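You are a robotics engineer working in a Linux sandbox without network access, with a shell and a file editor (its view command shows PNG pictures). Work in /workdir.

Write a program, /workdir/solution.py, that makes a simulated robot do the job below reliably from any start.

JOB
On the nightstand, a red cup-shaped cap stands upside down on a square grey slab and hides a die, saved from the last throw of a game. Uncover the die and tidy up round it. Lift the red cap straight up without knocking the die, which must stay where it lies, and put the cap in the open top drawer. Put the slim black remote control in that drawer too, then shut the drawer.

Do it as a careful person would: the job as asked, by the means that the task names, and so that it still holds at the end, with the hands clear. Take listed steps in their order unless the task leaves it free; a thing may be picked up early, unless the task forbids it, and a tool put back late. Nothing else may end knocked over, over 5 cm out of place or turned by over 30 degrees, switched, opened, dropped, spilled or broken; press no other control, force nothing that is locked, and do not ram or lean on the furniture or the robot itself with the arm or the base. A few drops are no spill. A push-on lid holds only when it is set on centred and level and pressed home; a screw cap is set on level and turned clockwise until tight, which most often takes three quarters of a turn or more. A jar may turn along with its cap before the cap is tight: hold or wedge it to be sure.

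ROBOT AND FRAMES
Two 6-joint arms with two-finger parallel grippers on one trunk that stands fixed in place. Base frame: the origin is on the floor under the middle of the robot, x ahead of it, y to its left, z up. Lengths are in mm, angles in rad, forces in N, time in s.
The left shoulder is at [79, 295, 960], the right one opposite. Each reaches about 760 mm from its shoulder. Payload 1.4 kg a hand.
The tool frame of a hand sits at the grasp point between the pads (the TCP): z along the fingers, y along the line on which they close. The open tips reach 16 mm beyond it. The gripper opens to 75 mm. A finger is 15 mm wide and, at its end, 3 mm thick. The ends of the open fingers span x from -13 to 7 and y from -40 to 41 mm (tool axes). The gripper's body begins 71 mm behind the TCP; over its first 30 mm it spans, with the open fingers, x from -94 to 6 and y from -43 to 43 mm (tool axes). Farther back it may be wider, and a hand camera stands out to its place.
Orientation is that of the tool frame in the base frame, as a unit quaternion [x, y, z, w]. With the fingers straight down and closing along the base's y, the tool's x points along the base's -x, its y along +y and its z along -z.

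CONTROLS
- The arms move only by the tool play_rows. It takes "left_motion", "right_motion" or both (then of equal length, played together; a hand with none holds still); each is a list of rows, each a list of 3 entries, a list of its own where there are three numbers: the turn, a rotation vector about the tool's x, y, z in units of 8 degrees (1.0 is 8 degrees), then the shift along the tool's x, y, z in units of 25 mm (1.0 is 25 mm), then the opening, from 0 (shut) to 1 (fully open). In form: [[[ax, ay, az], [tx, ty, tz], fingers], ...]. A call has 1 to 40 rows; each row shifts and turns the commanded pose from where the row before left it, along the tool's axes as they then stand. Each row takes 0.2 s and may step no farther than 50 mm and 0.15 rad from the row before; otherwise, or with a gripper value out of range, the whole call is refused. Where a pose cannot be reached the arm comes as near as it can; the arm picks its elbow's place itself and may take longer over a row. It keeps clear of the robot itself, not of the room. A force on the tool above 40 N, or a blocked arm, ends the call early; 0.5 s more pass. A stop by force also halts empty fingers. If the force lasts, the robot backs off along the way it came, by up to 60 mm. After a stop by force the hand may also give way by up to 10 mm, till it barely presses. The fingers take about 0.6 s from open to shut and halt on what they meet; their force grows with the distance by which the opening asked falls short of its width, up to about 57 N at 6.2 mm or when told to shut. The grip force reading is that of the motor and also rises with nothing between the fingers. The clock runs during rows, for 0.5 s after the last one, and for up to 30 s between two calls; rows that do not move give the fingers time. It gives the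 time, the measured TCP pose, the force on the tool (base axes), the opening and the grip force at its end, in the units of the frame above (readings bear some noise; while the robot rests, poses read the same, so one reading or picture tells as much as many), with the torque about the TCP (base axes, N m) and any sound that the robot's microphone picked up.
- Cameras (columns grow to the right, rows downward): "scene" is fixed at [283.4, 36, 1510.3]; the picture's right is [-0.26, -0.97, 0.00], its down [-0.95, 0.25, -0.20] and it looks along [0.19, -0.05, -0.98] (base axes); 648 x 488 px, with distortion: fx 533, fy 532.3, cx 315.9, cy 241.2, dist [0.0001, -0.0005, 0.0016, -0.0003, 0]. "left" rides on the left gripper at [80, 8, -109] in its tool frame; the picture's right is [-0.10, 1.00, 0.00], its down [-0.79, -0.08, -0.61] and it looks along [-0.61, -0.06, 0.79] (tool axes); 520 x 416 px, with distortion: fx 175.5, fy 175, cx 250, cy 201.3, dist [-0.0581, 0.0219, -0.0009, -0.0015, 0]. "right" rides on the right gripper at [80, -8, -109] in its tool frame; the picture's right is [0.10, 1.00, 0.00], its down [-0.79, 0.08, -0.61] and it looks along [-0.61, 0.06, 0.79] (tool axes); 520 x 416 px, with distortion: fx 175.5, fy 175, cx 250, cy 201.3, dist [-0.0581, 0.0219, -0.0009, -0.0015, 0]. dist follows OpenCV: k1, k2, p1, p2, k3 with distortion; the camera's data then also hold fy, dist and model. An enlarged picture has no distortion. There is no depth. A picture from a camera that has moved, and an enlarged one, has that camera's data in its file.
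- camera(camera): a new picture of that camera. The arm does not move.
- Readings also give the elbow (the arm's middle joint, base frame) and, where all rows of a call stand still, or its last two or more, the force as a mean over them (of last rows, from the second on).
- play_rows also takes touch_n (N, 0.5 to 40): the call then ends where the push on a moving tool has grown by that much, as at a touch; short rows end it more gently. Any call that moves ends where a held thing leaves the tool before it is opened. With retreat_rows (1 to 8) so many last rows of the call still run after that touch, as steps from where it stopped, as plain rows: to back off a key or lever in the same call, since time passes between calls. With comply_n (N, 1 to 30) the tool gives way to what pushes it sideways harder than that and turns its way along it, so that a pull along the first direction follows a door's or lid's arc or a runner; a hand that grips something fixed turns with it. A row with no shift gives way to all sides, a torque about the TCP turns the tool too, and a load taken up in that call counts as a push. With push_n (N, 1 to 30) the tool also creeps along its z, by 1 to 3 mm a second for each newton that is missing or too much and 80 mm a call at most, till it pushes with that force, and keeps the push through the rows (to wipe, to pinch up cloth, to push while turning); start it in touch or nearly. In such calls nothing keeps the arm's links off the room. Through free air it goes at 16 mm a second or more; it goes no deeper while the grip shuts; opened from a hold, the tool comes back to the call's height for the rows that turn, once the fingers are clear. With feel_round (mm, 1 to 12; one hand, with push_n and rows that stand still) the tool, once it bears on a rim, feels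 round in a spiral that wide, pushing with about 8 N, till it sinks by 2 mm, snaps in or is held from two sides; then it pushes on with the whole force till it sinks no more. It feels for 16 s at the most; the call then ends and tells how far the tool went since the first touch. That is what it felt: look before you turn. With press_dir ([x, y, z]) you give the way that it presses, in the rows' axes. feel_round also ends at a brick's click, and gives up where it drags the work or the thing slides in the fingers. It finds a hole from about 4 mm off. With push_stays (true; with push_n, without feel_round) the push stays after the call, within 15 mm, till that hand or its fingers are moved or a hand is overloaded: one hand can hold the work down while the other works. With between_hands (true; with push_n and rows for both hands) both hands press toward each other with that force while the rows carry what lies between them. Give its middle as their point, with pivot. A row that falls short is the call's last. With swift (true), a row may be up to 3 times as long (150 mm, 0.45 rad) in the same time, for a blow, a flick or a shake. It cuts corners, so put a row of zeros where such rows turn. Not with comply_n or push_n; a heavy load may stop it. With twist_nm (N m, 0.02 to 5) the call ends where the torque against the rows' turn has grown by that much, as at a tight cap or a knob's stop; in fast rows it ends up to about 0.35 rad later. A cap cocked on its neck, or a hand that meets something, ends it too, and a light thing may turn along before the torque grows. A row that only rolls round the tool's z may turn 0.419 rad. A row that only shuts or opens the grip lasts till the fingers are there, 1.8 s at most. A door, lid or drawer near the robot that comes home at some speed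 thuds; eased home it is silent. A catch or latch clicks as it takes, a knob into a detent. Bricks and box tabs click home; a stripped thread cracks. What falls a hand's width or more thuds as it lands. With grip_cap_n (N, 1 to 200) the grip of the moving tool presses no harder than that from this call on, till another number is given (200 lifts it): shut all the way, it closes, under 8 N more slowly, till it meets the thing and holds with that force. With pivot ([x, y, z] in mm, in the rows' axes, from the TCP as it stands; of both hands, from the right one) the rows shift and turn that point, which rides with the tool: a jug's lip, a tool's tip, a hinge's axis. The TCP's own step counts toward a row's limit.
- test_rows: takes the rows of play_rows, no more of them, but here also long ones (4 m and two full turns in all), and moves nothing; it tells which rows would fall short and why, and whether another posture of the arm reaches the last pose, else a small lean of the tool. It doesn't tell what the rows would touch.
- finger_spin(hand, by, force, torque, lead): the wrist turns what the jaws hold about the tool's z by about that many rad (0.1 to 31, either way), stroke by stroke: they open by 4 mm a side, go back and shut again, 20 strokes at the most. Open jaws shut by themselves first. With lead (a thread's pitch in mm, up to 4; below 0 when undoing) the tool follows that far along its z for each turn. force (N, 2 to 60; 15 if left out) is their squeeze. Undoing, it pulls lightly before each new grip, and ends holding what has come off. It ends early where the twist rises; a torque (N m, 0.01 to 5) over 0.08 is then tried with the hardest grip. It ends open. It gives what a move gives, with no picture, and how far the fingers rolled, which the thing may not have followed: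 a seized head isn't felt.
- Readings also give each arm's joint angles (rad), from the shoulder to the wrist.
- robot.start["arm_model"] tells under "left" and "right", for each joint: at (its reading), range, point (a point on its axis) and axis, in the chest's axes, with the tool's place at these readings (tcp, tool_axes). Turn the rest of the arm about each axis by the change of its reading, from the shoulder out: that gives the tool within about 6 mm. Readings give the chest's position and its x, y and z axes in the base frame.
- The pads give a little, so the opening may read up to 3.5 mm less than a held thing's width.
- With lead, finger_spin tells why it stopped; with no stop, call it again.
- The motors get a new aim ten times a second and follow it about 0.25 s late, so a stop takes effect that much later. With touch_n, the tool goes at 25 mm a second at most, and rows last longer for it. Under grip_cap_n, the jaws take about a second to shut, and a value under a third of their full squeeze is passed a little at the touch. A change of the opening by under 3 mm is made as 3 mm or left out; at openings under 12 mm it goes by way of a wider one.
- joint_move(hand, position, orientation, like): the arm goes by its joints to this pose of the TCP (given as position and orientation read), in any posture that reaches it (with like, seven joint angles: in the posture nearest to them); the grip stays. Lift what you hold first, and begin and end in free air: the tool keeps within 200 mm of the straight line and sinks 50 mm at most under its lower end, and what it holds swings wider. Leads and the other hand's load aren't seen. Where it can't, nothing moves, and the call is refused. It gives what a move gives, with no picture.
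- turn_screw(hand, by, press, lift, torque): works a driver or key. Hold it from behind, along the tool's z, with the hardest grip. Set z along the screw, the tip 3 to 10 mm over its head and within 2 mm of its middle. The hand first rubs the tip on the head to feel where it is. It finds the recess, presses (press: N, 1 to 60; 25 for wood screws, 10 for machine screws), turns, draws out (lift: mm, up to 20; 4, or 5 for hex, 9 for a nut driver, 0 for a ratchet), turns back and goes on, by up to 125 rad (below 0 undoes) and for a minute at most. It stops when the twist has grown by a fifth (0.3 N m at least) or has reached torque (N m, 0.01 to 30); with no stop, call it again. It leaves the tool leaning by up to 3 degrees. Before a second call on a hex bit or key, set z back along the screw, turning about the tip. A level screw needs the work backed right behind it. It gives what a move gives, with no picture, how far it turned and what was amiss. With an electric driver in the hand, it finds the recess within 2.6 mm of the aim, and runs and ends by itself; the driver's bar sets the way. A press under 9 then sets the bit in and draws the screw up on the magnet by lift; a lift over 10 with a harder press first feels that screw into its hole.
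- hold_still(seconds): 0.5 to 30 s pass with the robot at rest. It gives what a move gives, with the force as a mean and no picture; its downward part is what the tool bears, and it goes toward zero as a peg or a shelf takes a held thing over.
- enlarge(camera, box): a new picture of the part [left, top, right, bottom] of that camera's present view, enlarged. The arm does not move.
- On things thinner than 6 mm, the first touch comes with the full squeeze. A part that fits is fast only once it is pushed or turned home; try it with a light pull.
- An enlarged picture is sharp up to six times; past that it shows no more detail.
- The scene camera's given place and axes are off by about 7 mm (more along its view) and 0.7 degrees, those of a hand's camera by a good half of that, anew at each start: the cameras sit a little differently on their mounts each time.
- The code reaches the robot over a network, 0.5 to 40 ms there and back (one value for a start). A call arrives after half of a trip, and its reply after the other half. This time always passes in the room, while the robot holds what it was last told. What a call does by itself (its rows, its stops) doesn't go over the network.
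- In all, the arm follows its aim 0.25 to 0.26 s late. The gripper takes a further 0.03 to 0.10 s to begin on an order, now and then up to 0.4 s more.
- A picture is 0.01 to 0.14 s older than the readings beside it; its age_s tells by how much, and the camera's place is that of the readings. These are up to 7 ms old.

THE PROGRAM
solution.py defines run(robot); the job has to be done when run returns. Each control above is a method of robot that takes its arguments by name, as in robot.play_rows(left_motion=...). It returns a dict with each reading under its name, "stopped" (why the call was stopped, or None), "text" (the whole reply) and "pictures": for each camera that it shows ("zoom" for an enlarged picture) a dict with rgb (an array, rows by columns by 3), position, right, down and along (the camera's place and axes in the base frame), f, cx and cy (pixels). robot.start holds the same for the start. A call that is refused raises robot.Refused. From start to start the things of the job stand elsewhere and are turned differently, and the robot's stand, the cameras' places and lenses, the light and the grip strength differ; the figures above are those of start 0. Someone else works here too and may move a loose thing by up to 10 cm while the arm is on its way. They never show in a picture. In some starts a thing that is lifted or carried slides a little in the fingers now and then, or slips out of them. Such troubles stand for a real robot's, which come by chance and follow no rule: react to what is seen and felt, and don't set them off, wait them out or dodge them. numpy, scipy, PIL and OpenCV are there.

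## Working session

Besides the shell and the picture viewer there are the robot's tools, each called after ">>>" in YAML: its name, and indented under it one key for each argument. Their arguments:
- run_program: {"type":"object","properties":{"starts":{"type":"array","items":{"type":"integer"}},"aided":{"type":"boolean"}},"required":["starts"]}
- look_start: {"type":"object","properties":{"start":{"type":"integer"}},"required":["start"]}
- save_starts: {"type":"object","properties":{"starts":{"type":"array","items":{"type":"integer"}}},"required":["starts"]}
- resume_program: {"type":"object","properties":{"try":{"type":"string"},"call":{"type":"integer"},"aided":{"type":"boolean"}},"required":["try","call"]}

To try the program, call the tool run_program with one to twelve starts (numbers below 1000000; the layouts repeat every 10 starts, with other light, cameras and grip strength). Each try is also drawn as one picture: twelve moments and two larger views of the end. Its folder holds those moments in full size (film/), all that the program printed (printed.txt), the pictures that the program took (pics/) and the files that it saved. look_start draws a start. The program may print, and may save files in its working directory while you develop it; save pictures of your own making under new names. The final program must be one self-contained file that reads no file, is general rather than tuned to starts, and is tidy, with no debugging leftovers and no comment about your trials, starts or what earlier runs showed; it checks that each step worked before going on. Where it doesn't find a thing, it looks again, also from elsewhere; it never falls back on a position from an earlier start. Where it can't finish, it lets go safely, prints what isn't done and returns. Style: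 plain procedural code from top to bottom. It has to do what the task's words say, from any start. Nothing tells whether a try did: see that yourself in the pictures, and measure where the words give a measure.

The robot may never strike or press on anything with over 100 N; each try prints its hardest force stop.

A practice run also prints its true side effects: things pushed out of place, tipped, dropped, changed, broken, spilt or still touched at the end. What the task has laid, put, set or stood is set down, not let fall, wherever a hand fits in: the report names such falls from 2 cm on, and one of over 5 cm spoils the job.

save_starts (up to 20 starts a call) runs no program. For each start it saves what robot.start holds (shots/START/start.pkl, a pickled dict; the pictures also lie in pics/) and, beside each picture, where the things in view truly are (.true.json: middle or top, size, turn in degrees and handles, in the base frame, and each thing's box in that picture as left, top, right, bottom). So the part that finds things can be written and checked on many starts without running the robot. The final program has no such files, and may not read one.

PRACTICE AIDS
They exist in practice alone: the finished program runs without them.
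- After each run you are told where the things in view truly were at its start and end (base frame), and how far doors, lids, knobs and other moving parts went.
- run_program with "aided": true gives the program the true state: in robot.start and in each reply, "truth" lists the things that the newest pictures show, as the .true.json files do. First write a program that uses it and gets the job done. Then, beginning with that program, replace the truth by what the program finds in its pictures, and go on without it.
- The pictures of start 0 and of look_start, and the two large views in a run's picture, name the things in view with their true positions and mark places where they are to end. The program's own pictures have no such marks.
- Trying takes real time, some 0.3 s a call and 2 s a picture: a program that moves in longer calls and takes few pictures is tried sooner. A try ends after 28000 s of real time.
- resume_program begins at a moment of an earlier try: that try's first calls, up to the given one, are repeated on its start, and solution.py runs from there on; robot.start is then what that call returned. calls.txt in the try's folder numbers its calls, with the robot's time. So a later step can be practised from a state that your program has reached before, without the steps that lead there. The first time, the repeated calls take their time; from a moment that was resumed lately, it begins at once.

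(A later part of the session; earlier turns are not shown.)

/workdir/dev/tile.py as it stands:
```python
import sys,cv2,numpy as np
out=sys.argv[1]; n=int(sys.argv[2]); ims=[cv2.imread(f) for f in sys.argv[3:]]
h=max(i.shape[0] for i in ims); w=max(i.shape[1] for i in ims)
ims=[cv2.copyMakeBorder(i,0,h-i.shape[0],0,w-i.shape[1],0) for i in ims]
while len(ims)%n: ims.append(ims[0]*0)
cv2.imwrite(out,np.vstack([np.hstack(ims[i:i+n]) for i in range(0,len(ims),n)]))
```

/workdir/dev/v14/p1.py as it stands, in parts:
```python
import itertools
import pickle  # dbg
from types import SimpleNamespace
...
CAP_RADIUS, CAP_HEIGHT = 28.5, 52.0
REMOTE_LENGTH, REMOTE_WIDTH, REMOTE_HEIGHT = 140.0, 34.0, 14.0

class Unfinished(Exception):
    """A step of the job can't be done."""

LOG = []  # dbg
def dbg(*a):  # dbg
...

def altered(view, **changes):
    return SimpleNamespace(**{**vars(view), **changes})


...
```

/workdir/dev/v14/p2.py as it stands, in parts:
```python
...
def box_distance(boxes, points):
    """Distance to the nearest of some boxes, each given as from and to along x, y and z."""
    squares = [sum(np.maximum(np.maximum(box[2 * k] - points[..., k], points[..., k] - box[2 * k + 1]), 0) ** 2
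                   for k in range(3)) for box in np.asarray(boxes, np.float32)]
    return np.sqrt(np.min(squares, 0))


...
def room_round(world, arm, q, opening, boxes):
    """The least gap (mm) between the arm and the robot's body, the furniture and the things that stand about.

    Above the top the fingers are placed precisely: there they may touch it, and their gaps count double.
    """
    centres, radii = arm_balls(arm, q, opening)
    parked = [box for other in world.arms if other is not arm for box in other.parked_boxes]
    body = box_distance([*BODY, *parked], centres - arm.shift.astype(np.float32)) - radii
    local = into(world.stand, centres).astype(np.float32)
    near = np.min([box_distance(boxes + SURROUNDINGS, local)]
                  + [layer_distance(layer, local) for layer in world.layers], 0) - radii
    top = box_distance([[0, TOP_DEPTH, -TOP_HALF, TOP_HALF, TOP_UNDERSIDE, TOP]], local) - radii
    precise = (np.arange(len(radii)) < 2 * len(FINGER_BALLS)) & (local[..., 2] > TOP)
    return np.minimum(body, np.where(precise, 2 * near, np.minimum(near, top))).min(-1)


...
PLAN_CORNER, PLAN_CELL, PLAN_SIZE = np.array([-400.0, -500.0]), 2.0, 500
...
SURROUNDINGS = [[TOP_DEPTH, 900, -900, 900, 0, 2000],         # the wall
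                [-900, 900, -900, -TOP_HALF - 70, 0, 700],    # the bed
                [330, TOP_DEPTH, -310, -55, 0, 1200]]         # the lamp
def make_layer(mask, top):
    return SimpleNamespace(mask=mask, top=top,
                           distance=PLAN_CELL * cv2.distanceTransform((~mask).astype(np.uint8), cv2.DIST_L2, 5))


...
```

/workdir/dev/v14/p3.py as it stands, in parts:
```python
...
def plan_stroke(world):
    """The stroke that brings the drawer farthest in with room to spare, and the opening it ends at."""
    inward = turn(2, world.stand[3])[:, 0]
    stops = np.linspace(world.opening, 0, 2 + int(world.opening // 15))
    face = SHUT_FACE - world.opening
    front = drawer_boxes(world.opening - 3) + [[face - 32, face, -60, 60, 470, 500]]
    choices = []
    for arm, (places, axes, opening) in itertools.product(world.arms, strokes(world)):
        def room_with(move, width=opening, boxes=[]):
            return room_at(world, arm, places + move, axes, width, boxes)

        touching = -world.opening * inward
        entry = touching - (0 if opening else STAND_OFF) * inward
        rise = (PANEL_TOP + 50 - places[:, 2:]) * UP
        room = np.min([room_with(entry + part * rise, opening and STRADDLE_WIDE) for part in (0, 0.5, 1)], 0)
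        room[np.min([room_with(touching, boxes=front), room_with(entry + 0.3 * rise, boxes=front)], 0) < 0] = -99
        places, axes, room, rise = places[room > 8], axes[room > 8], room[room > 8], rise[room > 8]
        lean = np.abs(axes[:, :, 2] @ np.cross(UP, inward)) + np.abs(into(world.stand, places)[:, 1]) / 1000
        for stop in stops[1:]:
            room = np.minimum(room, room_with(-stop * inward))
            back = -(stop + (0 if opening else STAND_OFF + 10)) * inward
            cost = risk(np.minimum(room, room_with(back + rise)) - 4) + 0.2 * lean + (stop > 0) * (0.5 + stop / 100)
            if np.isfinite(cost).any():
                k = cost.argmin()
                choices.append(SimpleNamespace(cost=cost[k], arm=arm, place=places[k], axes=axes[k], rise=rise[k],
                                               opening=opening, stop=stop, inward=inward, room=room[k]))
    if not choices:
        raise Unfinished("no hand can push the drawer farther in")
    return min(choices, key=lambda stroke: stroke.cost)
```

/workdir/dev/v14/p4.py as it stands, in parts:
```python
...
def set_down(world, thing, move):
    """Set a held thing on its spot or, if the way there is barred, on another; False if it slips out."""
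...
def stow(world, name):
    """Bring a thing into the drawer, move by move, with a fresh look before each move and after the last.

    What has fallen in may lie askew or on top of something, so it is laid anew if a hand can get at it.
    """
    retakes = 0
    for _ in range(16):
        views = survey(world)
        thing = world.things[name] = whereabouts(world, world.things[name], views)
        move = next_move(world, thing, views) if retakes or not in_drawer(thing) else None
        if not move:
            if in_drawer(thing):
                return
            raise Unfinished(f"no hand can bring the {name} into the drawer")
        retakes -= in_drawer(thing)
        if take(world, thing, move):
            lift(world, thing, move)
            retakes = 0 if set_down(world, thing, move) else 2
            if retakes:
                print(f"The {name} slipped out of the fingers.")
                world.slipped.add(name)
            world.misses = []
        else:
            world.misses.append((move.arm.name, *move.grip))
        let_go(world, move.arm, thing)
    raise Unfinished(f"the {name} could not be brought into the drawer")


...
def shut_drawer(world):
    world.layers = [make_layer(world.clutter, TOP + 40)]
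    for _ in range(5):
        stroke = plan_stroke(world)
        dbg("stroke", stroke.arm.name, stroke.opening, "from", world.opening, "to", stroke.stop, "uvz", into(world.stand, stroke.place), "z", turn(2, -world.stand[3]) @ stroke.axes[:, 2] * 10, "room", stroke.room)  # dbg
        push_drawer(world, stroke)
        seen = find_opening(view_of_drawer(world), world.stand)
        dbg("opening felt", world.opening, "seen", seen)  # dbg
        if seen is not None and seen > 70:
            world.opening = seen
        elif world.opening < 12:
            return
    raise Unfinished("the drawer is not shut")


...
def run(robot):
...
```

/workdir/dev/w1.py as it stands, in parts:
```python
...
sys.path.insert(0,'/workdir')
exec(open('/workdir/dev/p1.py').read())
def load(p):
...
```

>>> run_program:
  starts: [41,42,45,46,47,49]
  aided: true

```text
start 41: the program ran to its end; ended at 316 s after 177 calls; force stops 0; side effects: none; picture: runs/028_start41/film.png
truly, at the start (base frame, mm): lid middle [544.0, 177.0, 644.0], turned 135.0 degrees; top nightstand drawer compartment top [524.0, -94.0, 437.0], turned -45.0 degrees; television remote middle [677.0, 203.0, 607.0], turned -154.0 degrees; top nightstand drawer middle [524.0, -93.0, 469.0], slid to 270.0 (shut 0.0, open 330.0)
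truly, at the end (base frame, mm): lid middle [603.0, 188.0, 464.0], turned 100.0 degrees; television remote middle [577.0, 111.0, 446.0], turned -136.0 degrees; top nightstand drawer middle [715.0, 97.0, 469.0], slid to -0.0 (shut 0.0, open 330.0); die middle [544.0, 177.0, 626.0], turned 135.0 degrees; plaster model base middle [544.0, 177.0, 609.0], turned 135.0 degrees
truly, parts that move: top nightstand drawer slides from 0 (shut) to 330 (open) mm: 270 at the start, 0 to 270 on the way, -0 at the end; remote power button slides from 0 (shut) to 2 (open) mm: -0 at the start, -0 to -0 on the way, -0 at the end; remote source button slides from 0 (shut) to 2 (open) mm: -0 at the start, -0 to -0 on the way, -0 at the end; remote louder button slides from 0 (shut) to 2 (open) mm: -0 at the start, -0 to -0 on the way, -0 at the end; handheld console power button slides from 0 (shut) to 2 (open) mm: -0 at the start, -0 to -0 on the way, -0 at the end; remote quieter button slides from 0 (shut) to 2 (open) mm: -0 at the start, -0 to -0 on the way, -0 at the end; handheld console right thumb stick turns from 0 (shut) to 20 (open) degrees: -0 at the start, -0 to -0 on the way, -0 at the end; handheld console left thumb stick turns from 0 (shut) to 20 (open) degrees: -0 at the start, -0 to -0 on the way, -0 at the end
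drop at 0.6281446225668788
The remote slipped out of the fingers.

start 42: the program ran to its end; ended at 369 s after 193 calls; force stops 0; side effects: remote was dropped, not set down; television remote was let fall 21 cm into its place; picture: runs/028_start42/film.png
truly, at the start (base frame, mm): lid middle [660.0, 140.0, 644.0], turned 90.0 degrees; top nightstand drawer compartment top [454.0, -37.0, 437.0], turned -90.0 degrees; television remote middle [697.0, 57.0, 607.0], turned -84.0 degrees; top nightstand drawer middle [455.0, -37.0, 469.0], slid to 270.0 (shut 0.0, open 330.0); plaster model base middle [660.0, 140.0, 609.0], turned 90.0 degrees; remote quieter button middle [658.0, 53.0, 616.0], slid to -0.0 (shut 0.0, open 2.0); remote louder button middle [681.0, 55.0, 616.0], slid to -0.0 (shut 0.0, open 2.0); remote source button middle [704.0, 58.0, 616.0], slid to -0.0 (shut 0.0, open 2.0); quarter middle [391.0, 119.0, 438.0], turned -15.0 degrees; quarter middle [349.0, 118.0, 438.0], turned -73.0 degrees; quarter middle [435.0, 118.0, 438.0], turned -154.0 degrees; quarter middle [477.0, 118.0, 438.0], turned -65.0 degrees; dime middle [393.0, 76.0, 438.0], turned -54.0 degrees; dime middle [348.0, 79.0, 438.0], turned -42.0 degrees; dime middle [433.0, 79.0, 438.0], turned -155.0 degrees; remote power button middle [727.0, 60.0, 616.0], slid to -0.0 (shut 0.0, open 2.0)
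truly, at the end (base frame, mm): television remote middle [772.0, 73.0, 454.0], turned 5.0 degrees; top nightstand drawer middle [725.0, -37.0, 469.0], slid to -0.0 (shut 0.0, open 330.0); die middle [660.0, 140.0, 626.0], turned 90.0 degrees
truly, parts that move: top nightstand drawer slides from 0 (shut) to 330 (open) mm: 270 at the start, -0 to 270 on the way, -0 at the end; remote quieter button slides from 0 (shut) to 2 (open) mm: -0 at the start, -0 to -0 on the way, -0 at the end; remote louder button slides from 0 (shut) to 2 (open) mm: -0 at the start, -0 to -0 on the way, -0 at the end; remote source button slides from 0 (shut) to 2 (open) mm: -0 at the start, -0 to -0 on the way, -0 at the end; remote power button slides from 0 (shut) to 2 (open) mm: -0 at the start, -0 to -0 on the way, -0 at the end; handheld console power button slides from 0 (shut) to 2 (open) mm: -0 at the start, -0 to -0 on the way, -0 at the end; handheld console right thumb stick turns from 0 (shut) to 20 (open) degrees: -0 at the start, -0 to -0 on the way, -0 at the end; handheld console right stick base turns from 0 (shut) to 20 (open) degrees: 0 at the start, 0 to 0 on the way, 0 at the end
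drop at 0.580191708127592
The remote slipped out of the fingers.

start 45: the program ran to its end; ended at 395 s after 227 calls; force stops 0; side effects: remote was dropped, not set down; television remote was let fall 23 cm into its place; picture: runs/028_start45/film.png
truly, at the start (base frame, mm): lid middle [360.0, 110.0, 644.0], turned 180.0 degrees; top nightstand drawer compartment top [537.0, -96.0, 437.0], turned 0.0 degrees; television remote middle [452.0, 269.0, 607.0], turned 17.0 degrees; top nightstand drawer middle [537.0, -96.0, 469.0], slid to 270.0 (shut 0.0, open 330.0); plaster model base middle [360.0, 110.0, 609.0], turned 180.0 degrees; remote quieter button middle [464.0, 232.0, 616.0], slid to -0.0 (shut 0.0, open 2.0); remote louder button middle [457.0, 254.0, 616.0], slid to -0.0 (shut 0.0, open 2.0); remote source button middle [450.0, 275.0, 616.0], slid to -0.0 (shut 0.0, open 2.0); remote power button middle [443.0, 297.0, 616.0], slid to -0.0 (shut 0.0, open 2.0); handheld console right thumb stick middle [550.0, 189.0, 623.0], turned to -0.0 degrees (shut 0.0, open 20.0); handheld console power button middle [551.0, 151.0, 620.0], slid to -0.0 (shut 0.0, open 2.0); handheld console middle [626.0, 171.0, 611.0], turned -178.0 degrees; quarter middle [382.0, -202.0, 438.0], turned 17.0 degrees; quarter middle [381.0, -159.0, 438.0], turned 75.0 degrees; dime middle [421.0, -202.0, 438.0], turned 48.0 degrees; dime middle [424.0, -157.0, 438.0], turned 36.0 degrees
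truly, at the end (base frame, mm): lid middle [518.0, 103.0, 463.0], turned 80.0 degrees; television remote middle [414.0, 152.0, 445.0], turned 43.0 degrees; top nightstand drawer middle [537.0, 174.0, 469.0], slid to -0.0 (shut 0.0, open 330.0); die middle [360.0, 110.0, 626.0], turned 180.0 degrees; plaster model base middle [360.0, 110.0, 609.0], turned 180.0 degrees; handheld console right thumb stick middle [550.0, 189.0, 623.0], turned to -0.0 degrees (shut 0.0, open 20.0); headphones middle [700.0, 440.0, 1035.0], turned -145.0 degrees; handheld console power button middle [551.0, 151.0, 620.0], slid to -0.0 (shut 0.0, open 2.0)
truly, parts that move: top nightstand drawer slides from 0 (shut) to 330 (open) mm: 270 at the start, 0 to 270 on the way, -0 at the end; remote quieter button slides from 0 (shut) to 2 (open) mm: -0 at the start, -0 to -0 on the way, -0 at the end; remote louder button slides from 0 (shut) to 2 (open) mm: -0 at the start, -0 to -0 on the way, -0 at the end; remote source button slides from 0 (shut) to 2 (open) mm: -0 at the start, -0 to -0 on the way, -0 at the end; remote power button slides from 0 (shut) to 2 (open) mm: -0 at the start, -0 to -0 on the way, -0 at the end; handheld console right thumb stick turns from 0 (shut) to 20 (open) degrees: -0 at the start, -0 to -0 on the way, -0 at the end; handheld console power button slides from 0 (shut) to 2 (open) mm: -0 at the start, -0 to -0 on the way, -0 at the end; handheld console left thumb stick turns from 0 (shut) to 20 (open) degrees: -0 at the start, -0 to -0 on the way, -0 at the end
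drop at 0.5935431423416702
The remote slipped out of the fingers.

start 46: the program ran to its end; ended at 331 s after 178 calls; force stops 0; side effects: none; picture: runs/028_start46/film.png
truly, at the start (base frame, mm): lid middle [474.0, 177.0, 644.0], turned 135.0 degrees; top nightstand drawer compartment top [453.0, -94.0, 437.0], turned -45.0 degrees; television remote middle [575.0, 213.0, 607.0], turned -145.0 degrees; top nightstand drawer middle [453.0, -93.0, 469.0], slid to 270.0 (shut 0.0, open 330.0); nickel middle [328.0, -116.0, 438.0], turned 35.0 degrees; remote quieter button middle [552.0, 245.0, 616.0], slid to -0.0 (shut 0.0, open 2.0); nickel middle [357.0, -87.0, 438.0], turned -102.0 degrees; oat bar middle [462.0, -217.0, 445.0], turned -46.0 degrees; dime middle [297.0, -87.0, 438.0], turned 3.0 degrees; nickel middle [388.0, -58.0, 438.0], turned -11.0 degrees; handheld console power button middle [638.0, 71.0, 620.0], slid to -0.0 (shut 0.0, open 2.0); dime middle [330.0, -58.0, 438.0], turned -9.0 degrees; plaster model base middle [474.0, 177.0, 609.0], turned 135.0 degrees; dime middle [356.0, -27.0, 438.0], turned -110.0 degrees; oat bar middle [523.0, -161.0, 445.0], turned -39.0 degrees; quarter middle [269.0, -59.0, 438.0], turned -28.0 degrees
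truly, at the end (base frame, mm): television remote middle [543.0, 82.0, 445.0], turned -152.0 degrees; top nightstand drawer middle [644.0, 97.0, 469.0], slid to 0.0 (shut 0.0, open 330.0); die middle [474.0, 177.0, 626.0], turned 135.0 degrees; plaster model base middle [474.0, 177.0, 609.0], turned 135.0 degrees
truly, parts that move: top nightstand drawer slides from 0 (shut) to 330 (open) mm: 270 at the start, -0 to 270 on the way, 0 at the end; remote quieter button slides from 0 (shut) to 2 (open) mm: -0 at the start, -0 to -0 on the way, -0 at the end; handheld console power button slides from 0 (shut) to 2 (open) mm: -0 at the start, -0 to -0 on the way, -0 at the end; remote louder button slides from 0 (shut) to 2 (open) mm: -0 at the start, -0 to -0 on the way, -0 at the end; remote source button slides from 0 (shut) to 2 (open) mm: -0 at the start, -0 to -0 on the way, -0 at the end; remote power button slides from 0 (shut) to 2 (open) mm: -0 at the start, -0 to -0 on the way, -0 at the end; handheld console right thumb stick turns from 0 (shut) to 20 (open) degrees: -0 at the start, -0 to -0 on the way, -0 at the end; handheld console left thumb stick turns from 0 (shut) to 20 (open) degrees: -0 at the start, -0 to -0 on the way, -0 at the end
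drop at 0.5054020488598286
The remote slipped out of the fingers.

start 47: the program ran to its end; ended at 368 s after 202 calls; force stops 0; side effects: remote was dropped, not set down; television remote was let fall 20 cm into its place; picture: runs/028_start47/film.png
truly, at the start (base frame, mm): lid middle [610.0, 140.0, 644.0], turned 90.0 degrees; top nightstand drawer compartment top [404.0, -37.0, 437.0], turned -90.0 degrees; television remote middle [633.0, 5.0, 607.0], turned 132.0 degrees; top nightstand drawer middle [405.0, -37.0, 469.0], slid to 270.0 (shut 0.0, open 330.0); remote power button middle [611.0, -15.0, 616.0], slid to -0.0 (shut 0.0, open 2.0); handheld console left thumb stick middle [694.0, -202.0, 623.0], turned to -0.0 degrees (shut 0.0, open 20.0); handheld console middle [671.0, -126.0, 611.0], turned 92.0 degrees; handheld console power button middle [651.0, -51.0, 620.0], slid to -0.0 (shut 0.0, open 2.0); remote source button middle [628.0, 0.0, 616.0], slid to -0.0 (shut 0.0, open 2.0); handheld console right thumb stick middle [689.0, -50.0, 623.0], turned to -0.0 degrees (shut 0.0, open 20.0); remote louder button middle [645.0, 16.0, 616.0], slid to -0.0 (shut 0.0, open 2.0); remote quieter button middle [662.0, 31.0, 616.0], slid to -0.0 (shut 0.0, open 2.0); oat bar middle [406.0, -134.0, 445.0], turned -84.0 degrees
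truly, at the end (base frame, mm): lid middle [732.0, -43.0, 463.0], turned 37.0 degrees; television remote middle [618.0, 26.0, 446.0], turned 164.0 degrees; top nightstand drawer middle [675.0, -37.0, 469.0], slid to -0.0 (shut 0.0, open 330.0); die middle [610.0, 140.0, 626.0], turned 90.0 degrees
truly, parts that move: top nightstand drawer slides from 0 (shut) to 330 (open) mm: 270 at the start, -0 to 270.1 on the way, -0 at the end; remote power button slides from 0 (shut) to 2 (open) mm: -0 at the start, -0 to -0 on the way, -0 at the end; handheld console left thumb stick turns from 0 (shut) to 20 (open) degrees: -0 at the start, -0 to -0 on the way, -0 at the end; handheld console power button slides from 0 (shut) to 2 (open) mm: -0 at the start, -0 to -0 on the way, -0 at the end; remote source button slides from 0 (shut) to 2 (open) mm: -0 at the start, -0 to -0 on the way, -0 at the end; handheld console right thumb stick turns from 0 (shut) to 20 (open) degrees: -0 at the start, -0 to -0 on the way, -0 at the end; remote louder button slides from 0 (shut) to 2 (open) mm: -0 at the start, -0 to -0 on the way, -0 at the end; remote quieter button slides from 0 (shut) to 2 (open) mm: -0 at the start, -0 to -0 on the way, -0 at the end
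drop at 0.8350959608113808
The remote slipped out of the fingers.

start 49: the program ran to its end; ended at 428 s after 251 calls; force stops 0; side effects: remote was dropped, not set down; television remote was let fall 23 cm into its place; picture: runs/028_start49/film.png
truly, at the start (base frame, mm): lid middle [410.0, 60.0, 644.0], turned 180.0 degrees; top nightstand drawer compartment top [587.0, -146.0, 437.0], turned 0.0 degrees; television remote middle [507.0, 223.0, 607.0], turned -73.0 degrees; top nightstand drawer middle [587.0, -146.0, 469.0], slid to 270.0 (shut 0.0, open 330.0); plaster model base middle [410.0, 60.0, 609.0], turned 180.0 degrees; remote quieter button middle [470.0, 211.0, 616.0], slid to -0.0 (shut 0.0, open 2.0); remote louder button middle [492.0, 218.0, 616.0], slid to -0.0 (shut 0.0, open 2.0); remote source button middle [514.0, 225.0, 616.0], slid to -0.0 (shut 0.0, open 2.0); remote power button middle [536.0, 232.0, 616.0], slid to -0.0 (shut 0.0, open 2.0); handheld console right thumb stick middle [600.0, 139.0, 623.0], turned to -0.0 degrees (shut 0.0, open 20.0); handheld console power button middle [601.0, 101.0, 620.0], slid to -0.0 (shut 0.0, open 2.0); handheld console middle [676.0, 121.0, 611.0], turned -178.0 degrees; handheld console left thumb stick middle [752.0, 144.0, 623.0], turned to -0.0 degrees (shut 0.0, open 20.0)
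truly, at the end (base frame, mm): lid middle [571.0, 54.0, 463.0], turned 99.0 degrees; television remote middle [504.0, 103.0, 448.0], turned -46.0 degrees; top nightstand drawer middle [587.0, 124.0, 469.0], slid to -0.0 (shut 0.0, open 330.0); die middle [410.0, 60.0, 626.0], turned 180.0 degrees; plaster model base middle [410.0, 60.0, 609.0], turned 180.0 degrees
truly, parts that move: top nightstand drawer slides from 0 (shut) to 330 (open) mm: 270 at the start, 0 to 270 on the way, -0 at the end; remote quieter button slides from 0 (shut) to 2 (open) mm: -0 at the start, -0 to -0 on the way, -0 at the end; remote louder button slides from 0 (shut) to 2 (open) mm: -0 at the start, -0 to 1.1 on the way, -0 at the end; remote source button slides from 0 (shut) to 2 (open) mm: -0 at the start, -0 to 1.7 on the way, -0 at the end; remote power button slides from 0 (shut) to 2 (open) mm: -0 at the start, -0 to 2 on the way, -0 at the end; handheld console right thumb stick turns from 0 (shut) to 20 (open) degrees: -0 at the start, -0 to -0 on the way, -0 at the end; handheld console power button slides from 0 (shut) to 2 (open) mm: -0 at the start, -0 to -0 on the way, -0 at the end; handheld console left thumb stick turns from 0 (shut) to 20 (open) degrees: -0 at the start, -0 to -0 on the way, -0 at the end
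drop at 0.48433043557327204
The remote slipped out of the fingers.
```

```bash
cd /workdir && python3 dev/brief.py runs/028_*; for s in 42 45 47 49; do echo "== $s"; grep -E "^find remote|^plan rem|   uvz" runs/028_start$s/dbg.txt | grep -E "437|plan" | cut -c1-110 | tail -9; done; cat > dev/after.py <<'EOF'
import glob,subprocess,sys
fs=[]
for d in sys.argv[2:]:
    zs=sorted(glob.glob(d+'/pics/*_zoom.png'))
    nums=[int(z.split('/')[-1].split('_')[0]) for z in zs]
    ks=[i for i in range(1,len(nums)) if nums[i]==nums[i-1]+1]
    fs+= [zs[k] for k in ks[-int(sys.argv[1]):]]
subprocess.run(['python3','/workdir/dev/tile.py','/workdir/dev/a.png','4']+fs)
EOF
python3 dev/after.py 2 runs/028_start4[2579]
```

```text
028_start41 
  cap l d0 t10 r2.23 lead22 g53.60 [-1.3,-1.2,0.4] side4.0 low4.8 find(cap 0.60)
  rem l d0 t44 r1.76 find(remote 0.61) low-0.5 lead16 g34.70 [3.1,-2.5,-0.6] side4.1 find(remote-edge 0.51)
  rem l d45 t20 r1.84 find(remote-edge 0.46) find(remote-edge 0.47) low-1.7 lead21 g33.10 [0.9,0.0,-1.5] side5.8 low2.1 find(remote 0.57) find(remote-edge 0.47)
  stroke r 0 267>0 thud felt 0.00 seen 35.00
028_start42 
  cap l d0 t44 r2.40 lead22 g54.30 [3.2,0.1,3.6] side4.0 low-3.7
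  rem l d45 t44 r2.08 low-1.9 lead23 g34.40 [2.6,-2.2,-1.3] side5.6 low3.2
  rem l d-25 t10 r0.90 low-0.2 lead21 g34.50 [6.3,-1.0,-1.2] side3.8 thud find(remote-edge 0.62)
  stroke r 44 272>100 felt 102.08 seen 118.00
  stroke r 0 118>0 thud felt 0.00 seen 26.00
028_start45 
  cap r d0 t44 r1.29 lead12 g53.80 [-1.3,-2.7,-1.3] side2.4 nomatch low-4.4
  rem l d0 t0 r1.25 low0.9 lead23 g33.20 [2.8,-0.3,0.6] side3.7 low1.1
  rem r d-25 t20 r0.71 low-0.6 lead23 g33.40 [4.0,5.3,-0.6] side6.1 thud
  rem r d25 t-10 r2.72 nomatch low0.4 lead25 g34.60 [6.9,1.6,0.3] side2.8 low5.0
  stroke r 0 272>0 thud felt 0.00 seen 38.00
028_start46 
  cap r d0 t44 r1.10 lead17 g53.90 [0.0,1.0,2.0] side3.1 low-5.6
  rem l d56 t10 r1.16 low0.3 lead20 g33.20 [2.9,0.5,0.8] side5.9 click
  rem r d-25 t10 r0.80 find(remote-edge 0.50) find(remote-edge 0.47) low2.5 lead32 g34.80 [0.2,2.2,2.4] side5.1 nomatch low4.2 find(remote-edge 0.48)
  stroke r 0 266>0 thud felt 0.00 seen 42.00
028_start47 
  cap l d0 t44 r1.45 lead20 g53.70 [-1.3,0.5,-0.2] side2.4 low-2.1
  rem r d56 t37 r1.20 low-0.1 lead16 g33.30 [4.4,2.2,-0.1] side4.5 thud
  rem l d-25 t0 r7.94 nomatch find(remote 0.63) low-0.4 lead24 g35.40 [2.1,-1.7,-0.8] side3.2 low5.7
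  stroke r 44 270>99 felt 99.93 seen 102.00
  stroke l 0 102>0 thud felt 0.00 seen 33.00
028_start49 
  cap r d0 t44 r1.34 lead13 g53.80 [-0.4,-0.5,-1.4] side1.8 nomatch low-3.5
  rem l d0 t20 r1.37 low-2.2 lead24 g33.10 [4.5,0.5,-1.5] side4.3 low1.1
  rem r d25 t10 r0.86 low-1.6 lead28 g33.10 [2.0,1.1,-1.6] side4.4 click find(remote-edge 0.49)
  rem r d-25 t44 r1.89 find(remote 0.47) find(remote-edge 0.48)
  rem r d45 t0 r2.13 nomatch low0.6 lead15 g34.70 [1.8,-0.1,-0.6] side7.5 nomatch low6.6 click low3.6 click low1.1 click low-0.0
  stroke r 0 272>0 thud felt 0.00 seen 33.00
== 42
   uvz [-80.0, 20.0, 437.0] head 308.32 roll 0.00 reach 46.07 room 21.71
plan remote risk 2.08 left d 45.00 tilt 44.00 final [-144.0, 68.0, 437.0]
plan remote risk 0.90 left d -25.00 tilt 10.00 final [-144.0, 68.0, 437.0]
   uvz [-144.0, 68.0, 437.0] head 73.32 roll 0.00 reach 22.52 room 23.13
find remote-edge [-22.0, 110.0, 437.0] yaw 93.48 score 0.62
== 45
plan remote risk 0.71 right d -25.00 tilt 20.00 final [-64.0, 60.0, 437.0]
   uvz [-64.0, 60.0, 437.0] head 359.66 roll 0.00 reach 15.85 room 15.50
find remote [-115.4, 120.4, 437.0] yaw 82.32 score 0.69
plan remote risk 2.72 right d 25.00 tilt -10.00 final [-96.0, 124.0, 437.0]
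   uvz [-115.4, 120.4, 437.0] head 262.32 roll 9.00 reach 10.65 room 6.32
   uvz [-96.0, 124.0, 437.0] head 314.66 roll -9.00 reach 49.01 room 15.56
find remote [-113.5, 120.8, 437.0] yaw 82.45 score 0.67
find remote [-115.7, 125.1, 437.0] yaw 81.68 score 0.69
find remote [-95.6, 123.6, 437.0] yaw 132.63 score 0.76
== 47
plan remote risk 1.20 right d 56.00 tilt 37.00 final [-150.0, 68.0, 437.0]
   uvz [-150.0, 68.0, 437.0] head 89.42 roll 0.00 reach 56.86 room 14.75
find remote [-187.6, 75.5, 437.0] yaw 78.82 score 0.70
plan remote risk 7.94 left d -25.00 tilt 0.00 final [-134.0, 60.0, 437.0]
   uvz [-187.6, 75.5, 437.0] head 78.82 roll -9.00 reach 15.54 room -2.95
   uvz [-134.0, 60.0, 437.0] head 74.42 roll 0.00 reach 29.99 room 17.26
find remote [-187.6, 74.4, 437.0] yaw 78.21 score 0.68
find remote [-190.3, 74.1, 437.0] yaw 78.11 score 0.63
find remote [-125.8, 62.2, 437.0] yaw 74.21 score 0.77
== 49
   uvz [-80.0, 76.0, 437.0] head 44.04 roll 0.00 reach 41.16 room 13.14
find remote [-62.0, 128.2, 437.0] yaw 71.35 score 0.47
find remote [-67.3, 127.6, 437.0] yaw 75.35 score 0.80
plan remote risk 2.13 right d 45.00 tilt 0.00 final [-96.0, 84.0, 437.0]
   uvz [-67.3, 127.6, 437.0] head 75.35 roll -9.00 reach 12.66 room 9.48
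   uvz [-96.0, 84.0, 437.0] head 44.04 roll 0.00 reach 13.47 room 11.97
find remote [-64.5, 124.8, 437.0] yaw 75.23 score 0.76
find remote [-62.9, 126.1, 437.0] yaw 74.77 score 0.73
find remote [-97.2, 82.7, 437.0] yaw 44.30 score 0.82
```

View /workdir/dev/a.png

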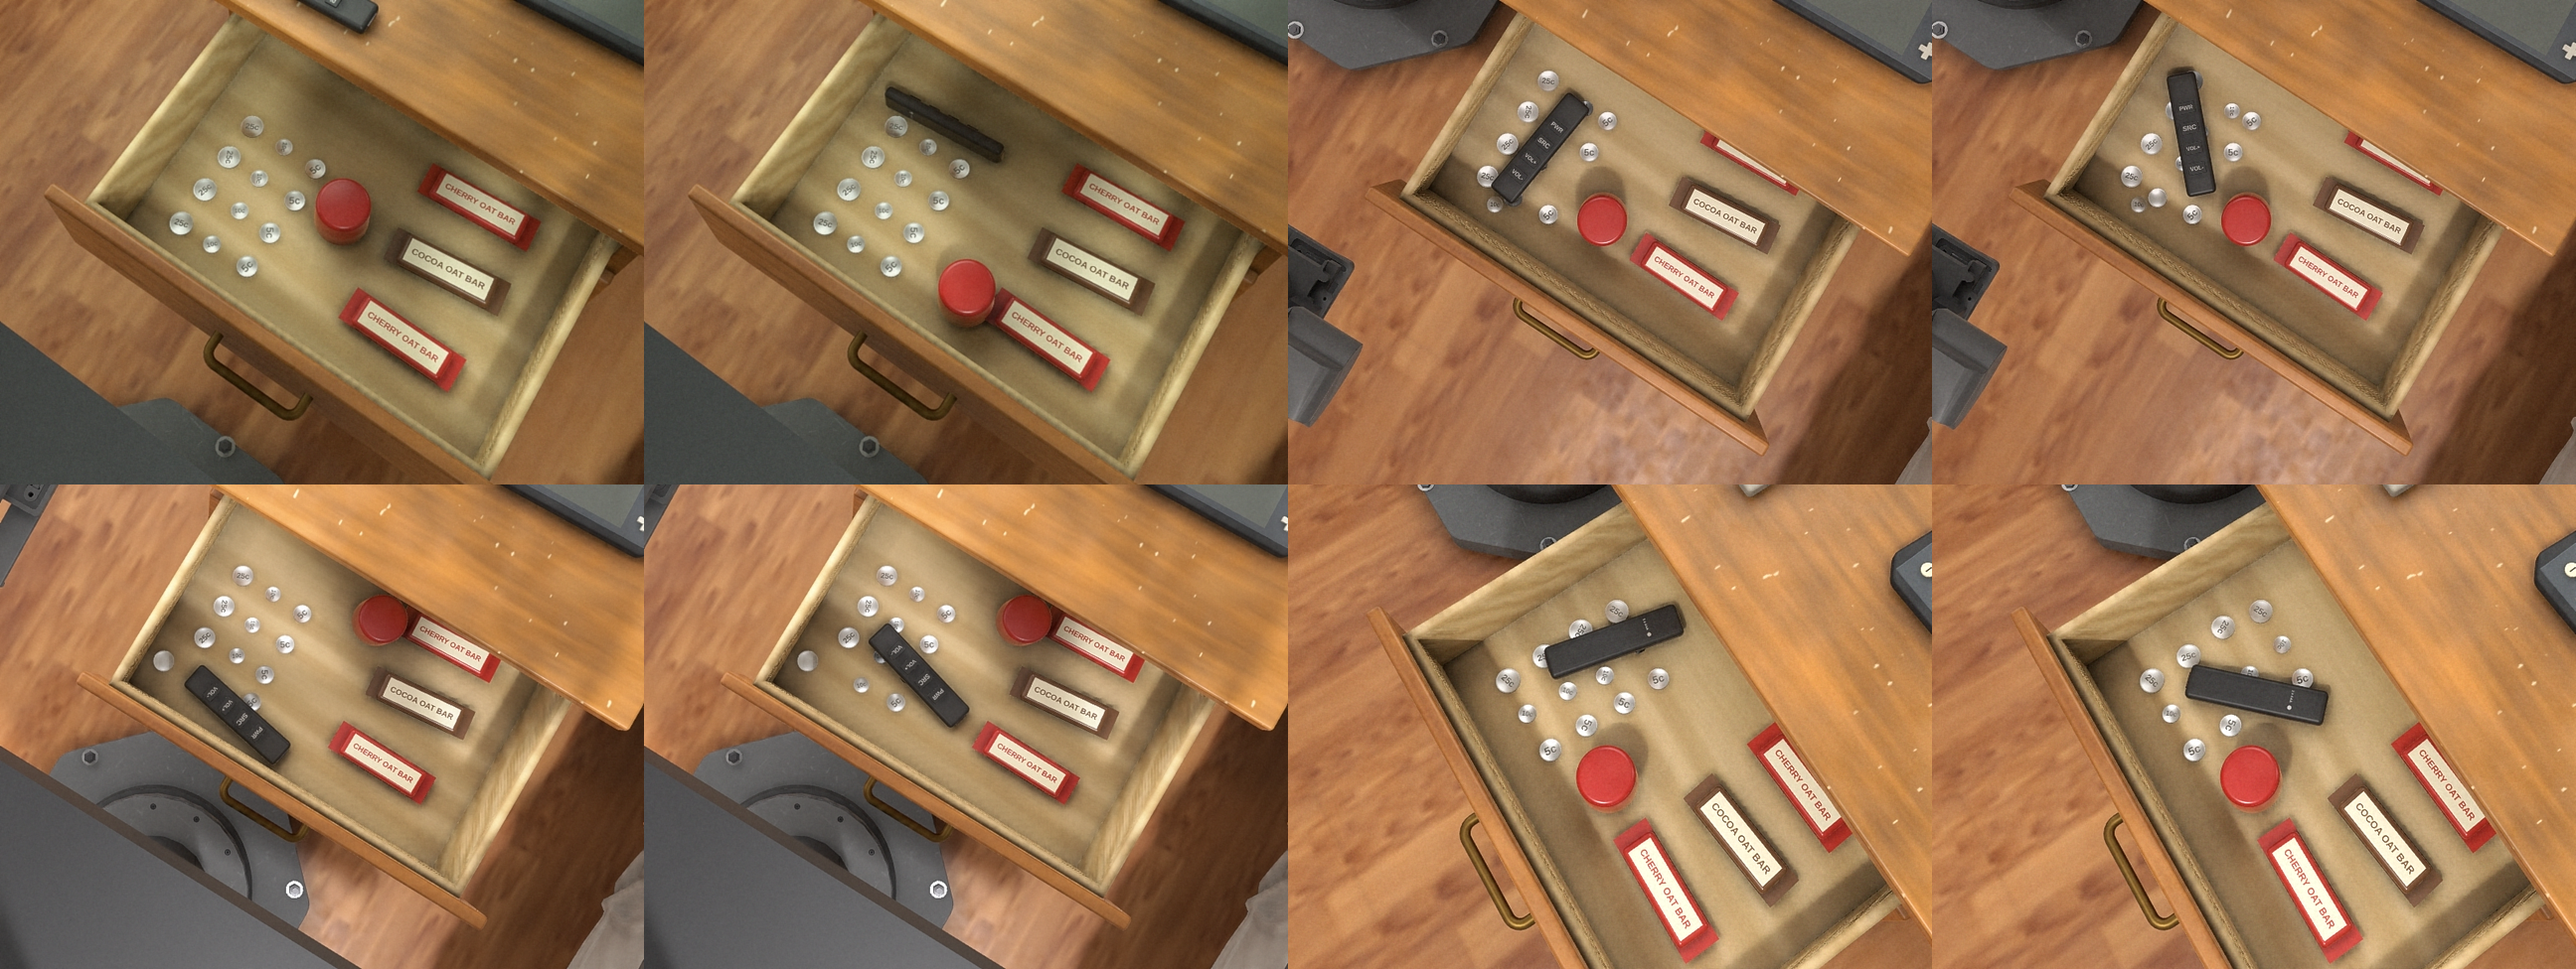

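```bash
cd /workdir && python3 - <<'EOF'
def sub(p, *pairs):
    s=open(p).read()
    for old,new in pairs:
        assert s.count(old)==1,(p,old,s.count(old)); s=s.replace(old,new)
    open(p,'w').write(s)
sub('dev/p1.py',
('import itertools\n','''"""Uncover the die, put the red cap and the remote control into the open drawer, and shut the drawer.

The scene camera finds the nightstand and the things by their outlines. The arms' readings are some
millimetres and degrees off, so a hand finds out where it truly is by matching the wood grain that its
camera sees with the scene camera's picture. Each move is planned for the most room round the hand, and
is checked by a new look. Lengths are in mm, angles in rad.
"""
import itertools
'''),
('''    """A step of the job can't be done."""

LOG''','''    """A step of the job can't be done."""
LOG'''),
('REMOTE_LENGTH, REMOTE_WIDTH, REMOTE_HEIGHT = 140.0, 34.0, 14.0','REMOTE_WIDTH, REMOTE_HEIGHT = 34.0, 14.0'),
('def altered(view, **changes):\n    return SimpleNamespace(**{**vars(view), **changes})','def altered(record, **changes):\n    return SimpleNamespace(**{**vars(record), **changes})'),
)
sub('dev/p2.py',
('box_distance(boxes + SURROUNDINGS, local)','box_distance([*boxes, *SURROUNDINGS], local)'),
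('''    return SimpleNamespace(mask=mask, top=top,
                           distance=PLAN_CELL * cv2.distanceTransform((~mask).astype(np.uint8), cv2.DIST_L2, 5))''',
'''    """Things of one height, as the distance of each cell of the plan from them."""
    distance = PLAN_CELL * cv2.distanceTransform((~mask).astype(np.uint8), cv2.DIST_L2, 5)
    return SimpleNamespace(top=top, distance=distance)'''),
)
sub('dev/p3.py',
('boxes=[]):','boxes=()):'),
('inward=inward, room=room[k]))','inward=inward))'),
)
sub('dev/p4.py',
(', "room", stroke.room)',')'),
('retakes = 0 if set_down(world, thing, move) else 2','retakes = 0 if set_down(world, thing, move) else 3'),
)
EOF
cat > dev/final.sh <<'EOF'
#!/bin/bash
cd /workdir/dev; cat p1.py p2.py p3.py p4.py | grep -v '# dbg$' > ../solution.py; python3 lint.py ../solution.py
EOF
cat > dev/lint.py <<'EOF'
import ast,sys,re,collections
src=open(sys.argv[1]).read(); tree=ast.parse(src)
for i,l in enumerate(src.split('\n'),1):
    if len(l)>120: print('long',i,len(l))
    if re.search(r'dbg|LOG|pickle|open\(|truth',l): print('left',i,l)
if '\n\n\n\n' in src: print('blank runs')
loads=collections.Counter(n.id for n in ast.walk(tree) if isinstance(n,ast.Name) and isinstance(n.ctx,ast.Load))
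for n in tree.body:
    names=[n.name] if isinstance(n,(ast.FunctionDef,ast.ClassDef)) else [t.id for t in ast.walk(n) if isinstance(t,ast.Name) and isinstance(t.ctx,ast.Store)] if isinstance(n,ast.Assign) else [(a.asname or a.name) for a in n.names] if isinstance(n,(ast.Import,ast.ImportFrom)) else []
    for k in names:
        if not loads[k]: print('unused',k)
    if isinstance(n,ast.FunctionDef):
        L={x.id for x in ast.walk(n) if isinstance(x,ast.Name) and isinstance(x.ctx,ast.Load)}
        for k in {x.id for x in ast.walk(n) if isinstance(x,ast.Name) and isinstance(x.ctx,ast.Store)}|{a.arg for a in n.args.args}:
            if k not in L and k!='_': print('unused local',n.name,k)
attrs={n.attr for n in ast.walk(tree) if isinstance(n,ast.Attribute) and isinstance(n.ctx,ast.Load)}
for n in ast.walk(tree):
    if isinstance(n,ast.Call) and getattr(n.func,'id','') in('SimpleNamespace','altered'):
        for k in n.keywords:
            if k.arg and k.arg not in attrs: print('unused field',k.arg)
    if isinstance(n,ast.Attribute) and isinstance(n.ctx,ast.Store) and n.attr not in attrs: print('unused attr',n.attr)
import builtins
defined={x.id for x in ast.walk(tree) if isinstance(x,ast.Name) and isinstance(x.ctx,ast.Store)}|{x.arg for x in ast.walk(tree) if isinstance(x,ast.arg)}|{x.name for x in ast.walk(tree) if isinstance(x,(ast.FunctionDef,ast.ClassDef,ast.ExceptHandler))}|{(a.asname or a.name) for x in ast.walk(tree) if isinstance(x,(ast.Import,ast.ImportFrom)) for a in x.names}|set(dir(builtins))
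print('undefined',set(loads)-defined, 'lines',src.count('\n'))
EOF
chmod +x dev/final.sh; dev/final.sh; sed -n 1,30p solution.py; grep -n "^def \|^# --" solution.py | awk -F'[ (]' '{printf "%s ", $2}'
```

```text
undefined set() lines 1204
"""Uncover the die, put the red cap and the remote control into the open drawer, and shut the drawer.

The scene camera finds the nightstand and the things by their outlines. The arms' readings are some
millimetres and degrees off, so a hand finds out where it truly is by matching the wood grain that its
camera sees with the scene camera's picture. Each move is planned for the most room round the hand, and
is checked by a new look. Lengths are in mm, angles in rad.
"""
import itertools
from types import SimpleNamespace

import cv2
import numpy as np
from scipy.optimize import least_squares
from scipy.spatial.transform import Rotation

# Furniture, in mm. The nightstand's frame has its origin in the middle of the top's front
# edge, its first axis pointing into the nightstand and its second to the left.
TOP, TOP_UNDERSIDE, TOP_DEPTH, TOP_HALF = 600.0, 578.0, 520.0, 259.0
FLOOR, RIM, INNER_HALF, OUTER_HALF = 437.0, 545.0, 202.0, 214.0
PANEL_TOP, PANEL_HALF, PANEL_THICK, FRONT_THICK, SHUT_FACE = 565.0, 244.0, 18.0, 30.0, 22.0
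SLAB_HEIGHT = 18.0
CAP_RADIUS, CAP_HEIGHT = 28.5, 52.0
REMOTE_WIDTH, REMOTE_HEIGHT = 34.0, 14.0


class Unfinished(Exception):
    """A step of the job can't be done."""


# ---------------------------------------------------------------- geometry
---------------------------------------------------------------- turn grid outof into slid ---------------------------------------------------------------- make_view altered project sample paleness_of redness_of blackness_of light_greyness_of ---------------------------------------------------------------- edge box_outline round_outline contrast fit_outline find_nightstand find_opening share ---------------------------------------------------------------- bare_wood top_points grain_of match_patches shifted locate ---------------------------------------------------------------- tool_axes links joint_angles solve true_pose ---------------------------------------------------------------- arm_balls box_distance drawer_boxes layer_distance room_round room_at ---------------------------------------------------------------- make_layer plan_view morph footprint things_on_top things_in_drawer ---------------------------------------------------------------- grasp_pose risk walls free_spots grasp_risks plan_routes plan_move plan_rest ---------------------------------------------------------------- strokes plan_stroke ---------------------------------------------------------------- tool_reading take_readings make_arm play between travel creep glide settle set_fingers rise_to choose_parking park ---------------------------------------------------------------- find_mount learn_errors hand_view scene_view view_of_top view_of_drawer lookout find_on best_find follow_slab on_slab in_drawer find_thing whereabouts survey set_layers ----------------------------------------------------------------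 find_again holds lower_to_rest take lift put_down set_down let_go next_move stow push_drawer shut_drawer get_bearings run 
```

```bash
cd /workdir && sed -n '/^# -* the steps of the job/,$p' solution.py
```

```text
# ---------------------------------------------------------------- the steps of the job

def find_again(world, view, thing):
    """A thing as a hand sees it, with its heading kept; None if it doesn't lie there as it was thought to."""
    found = best_find(world, thing, [(view, thing.pose[2])], near=thing.pose)
    if found.score < SEEN_ENOUGH:
        return None
    world.things[thing.name] = found
    turned = (found.pose[3] - thing.pose[3] + np.pi / 2) % np.pi - np.pi / 2
    found.pose[3] = thing.pose[3] + turned
    moved = np.linalg.norm(found.pose[:2] - thing.pose[:2])
    return found if found.height == thing.height and moved < 18 and abs(turned) < 0.15 else None


def holds(arm, thing):
    return arm.opening == 0 and thing.width - 9 < arm.width < thing.width + 6


def lower_to_rest(world, arm, place, axes):
    """Lower a hand till it or its load is borne, and tell how far above the expected place that is."""
    held_back, touching = 0.0, arm.aim
    for _ in range(70):
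        height = true_pose(arm, arm.q)[0][2]
        if not creep(world, arm, np.r_[place[:2], height - 4], axes):
            break
        if not held_back:
            touching = arm.aim
        above = true_pose(arm, arm.q)[0][2] - place[2]
        sunk = height - place[2] - above
        held_back = held_back + 4 - sunk if sunk < 2 else 0.0
        if held_back > (7 if above < 6 else 20):
            play(world, arm, between(arm, arm.aim, touching, 8))
            break
    return true_pose(arm, arm.q)[0][2] - place[2]


def take(world, thing, move):
    """Shut the fingers on a thing, with two more looks on the way down; False if it has moved or was missed."""
    arm = move.arm
    place, axes = grasp_pose(thing, thing.pose, move.grip, move.take)
    room = room_round(world, arm, solve(arm, place, axes)[0], thing.opening, walls(world))
    arm.opening = min(thing.opening + np.clip(room - 12, 0, 14), FULL_OPENING)
    if not travel(world, arm, place + (HOVER - thing.pose[2]) * UP, axes):
        return False
    for rise in (thing.height / 2 + 24, 5):
        thing = find_again(world, hand_view(world, arm), thing)
        if not thing:
            return False
        place, axes = grasp_pose(thing, thing.pose, move.grip, move.take)
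        if not glide(world, arm, place + rise * UP, axes, stride=25, step=8):
            return False
    if thing.held_at:
        # Arriving from below leaves every joint ready to go on upward, so that the lift starts straight.
        creep(world, arm, place - 4 * UP, axes)
        settle(world, arm, place, axes)
    else:
        lower_to_rest(world, arm, place, axes)
    miss = true_pose(arm, arm.q)[0] - place
    if np.linalg.norm(miss[:2]) > 9 or miss[2] > 8 or np.abs(arm.aim - arm.q).max() > BLOCKED:
        return False
    set_fingers(world, arm, 0.0, grip_cap_n=thing.squeeze)
    move.axes, move.higher = axes, true_pose(arm, arm.q)[0][2] - place[2]
    return holds(arm, thing)


def lift(world, thing, move):
    """Raise a held thing straight up, in small steps at first."""
    arm, axes = move.arm, move.axes
    start = true_pose(arm, arm.q)[0]
    for rise in (3, 6, 10, 15, 22, 30, 40) if thing.round else (4, 9, 16, 30):
        if not (creep(world, arm, start + rise * UP, axes) and holds(arm, thing)):
            return
    glide(world, arm, start + (CARRY - thing.pose[2]) * UP, axes)


def put_down(world, thing, move):
    """Carry a held thing to its spot and lower it till it rests; False if it is lost or can't be got there."""
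    arm = move.arm
    place, axes = grasp_pose(thing, move.goal, move.grip, move.leave)
    place = place + move.higher * UP
    above = place + (CARRY - move.goal[2]) * UP
    rise_to(world, arm, above[2])
    if not (holds(arm, thing) and travel(world, arm, above, axes, step=18) and holds(arm, thing)):
        return False
    hand_view(world, arm)
    settle(world, arm, above, axes, within=3)
    if not (holds(arm, thing) and glide(world, arm, place + 14 * UP, axes) and holds(arm, thing)):
        return False
    return lower_to_rest(world, arm, place, axes) < 25


def set_down(world, thing, move):
    """Set a held thing on its spot or, if the way there is barred, on another; False if it slips out."""
    for _ in range(3):
        if holds(move.arm, thing) and put_down(world, thing, move):
            return True
        if not holds(move.arm, thing):
            return False
        world.barred.append(move.goal)
        move = plan_rest(world, thing, move)
    lower_to_rest(world, move.arm, *true_pose(move.arm, move.arm.q))
    return True


def let_go(world, arm, thing):
    """Open the fingers just enough, draw the hand straight up and park it."""
    if arm.opening < thing.opening:
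        set_fingers(world, arm, thing.opening - 3, grip_cap_n=200)
    place, axes = true_pose(arm, arm.q)
    for rise in (6, 16, 32):
        creep(world, arm, place + rise * UP, axes)
    rise_to(world, arm, HOVER + (25 if place[2] > TOP else -15))
    park(world, arm)


def next_move(world, thing, views):
    if thing.name == "remote":
        set_layers(world, thing, [world.things["cap"]])
        return plan_move(world, thing, None)
    remote = whereabouts(world, world.things["remote"], views)
    set_layers(world, remote, [])
    later = plan_routes(world, remote)[:2]
    set_layers(world, thing, [])
    return plan_move(world, thing, later)


def stow(world, name):
    """Bring a thing into the drawer, move by move, with a fresh look before each move and after the last.

    What has fallen in may lie askew or on top of something, so it is laid anew if a hand can get at it.
    """
    retakes = 0
    for _ in range(16):
        views = survey(world)
        thing = world.things[name] = whereabouts(world, world.things[name], views)
        move = next_move(world, thing, views) if retakes or not in_drawer(thing) else None
        if not move:
            if in_drawer(thing):
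                return
            raise Unfinished(f"no hand can bring the {name} into the drawer")
        retakes -= in_drawer(thing)
        if take(world, thing, move):
            lift(world, thing, move)
            retakes = 0 if set_down(world, thing, move) else 3
            if retakes:
                print(f"The {name} slipped out of the fingers.")
                world.slipped.add(name)
            world.misses = []
        else:
            world.misses.append((move.arm.name, *move.grip))
        let_go(world, move.arm, thing)
    raise Unfinished(f"the {name} could not be brought into the drawer")


def push_drawer(world, stroke):
    """Make one stroke. The last one ends with a slow push against the drawer's stop, firm unless it was heard."""
    arm, axes, inward = stroke.arm, stroke.axes, stroke.inward

    def way_left():
        return (stroke.place - true_pose(arm, arm.q)[0]) @ inward

    def joints_at(left):
        return solve(arm, stroke.place - left * inward, axes)[0]

    entry = stroke.place - (world.opening + (0 if stroke.opening else STAND_OFF)) * inward
    arm.opening = STRADDLE_WIDE if stroke.opening else 0.0
    if travel(world, arm, entry + stroke.rise, axes, step=30) and glide(world, arm, entry, axes):
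        if stroke.opening:
            set_fingers(world, arm, stroke.opening)
        held_back, home, left, going = 0.0, False, way_left(), True
        while going and held_back < (12 if home else 40 if left < 5 else 70) and left > (stroke.stop or -40) + 3:
            stride = 6 if held_back else np.clip(left - (stroke.stop or 30), 6, 30)
            going = play(world, arm, between(arm, arm.aim, arm.aim + joints_at(left - stride) - joints_at(left), 5))
            gained, left = left - way_left(), way_left()
            held_back = held_back + stride - gained if gained < 0.5 * stride else 0.0
            home = home or left < 25 and "heard" in arm.report
        world.opening = min(world.opening, max(left, 0.0))
        play(world, arm, between(arm, arm.aim, joints_at(left + (0 if stroke.opening else 10)), 8))
        if not stroke.opening:
            glide(world, arm, stroke.place - (left + STAND_OFF + 10) * inward, axes)
    rise_to(world, arm, (stroke.place + stroke.rise)[2])
    park(world, arm)


def shut_drawer(world):
    world.layers = [make_layer(world.clutter, TOP + 40)]
    for _ in range(5):
        stroke = plan_stroke(world)
        push_drawer(world, stroke)
        seen = find_opening(view_of_drawer(world), world.stand)
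        if seen is not None and seen > 70:
            world.opening = seen
        elif world.opening < 12:
            return
    raise Unfinished("the drawer is not shut")


def get_bearings(world):
    """Find the nightstand, again with the arms out of the way; then let each hand find out where it truly is."""
    world.scene = make_view(world.robot.start["pictures"]["scene"])
    for attempt in range(3):
        stand, score = find_nightstand(world.scene)
        opening = find_opening(world.scene, stand)
        world.stand, world.opening = stand, opening or 0.0
        if attempt and score > 0.2 and opening:
            break
        for arm in world.arms:
            choose_parking(world, arm)
            park(world, arm)
        world.scene = make_view(world.robot.camera(camera="scene")["pictures"]["scene"])
    else:
        raise Unfinished("the nightstand with its open drawer was not found")
    views = survey(world)
    for arm in world.arms:
        for target in ([150, 0], [120, 120], [100, -100]):
            lookout(world, arm, target)
            if arm.sightings:
                break
        park(world, arm)
    world.slab = altered(SLAB, pose=whereabouts(world, CAP, views).pose)


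def run(robot):
    world = SimpleNamespace(robot=robot, arms=[make_arm(robot, name) for name in SIDES], layers=[], barred=[],
                            misses=[], things={"cap": CAP, "remote": REMOTE}, slab=None, slipped=set())
    steps = ["put the cap in the drawer", "put the remote in the drawer", "shut the drawer"]
    try:
        get_bearings(world)
        for name in ("cap", "remote"):
            stow(world, name)
            steps.pop(0)
        shut_drawer(world)
    except (Unfinished, robot.Refused) as trouble:
        print(f"Not done: {', '.join(steps)} ({trouble}).")
        for arm in world.arms:
            park(world, arm)
```

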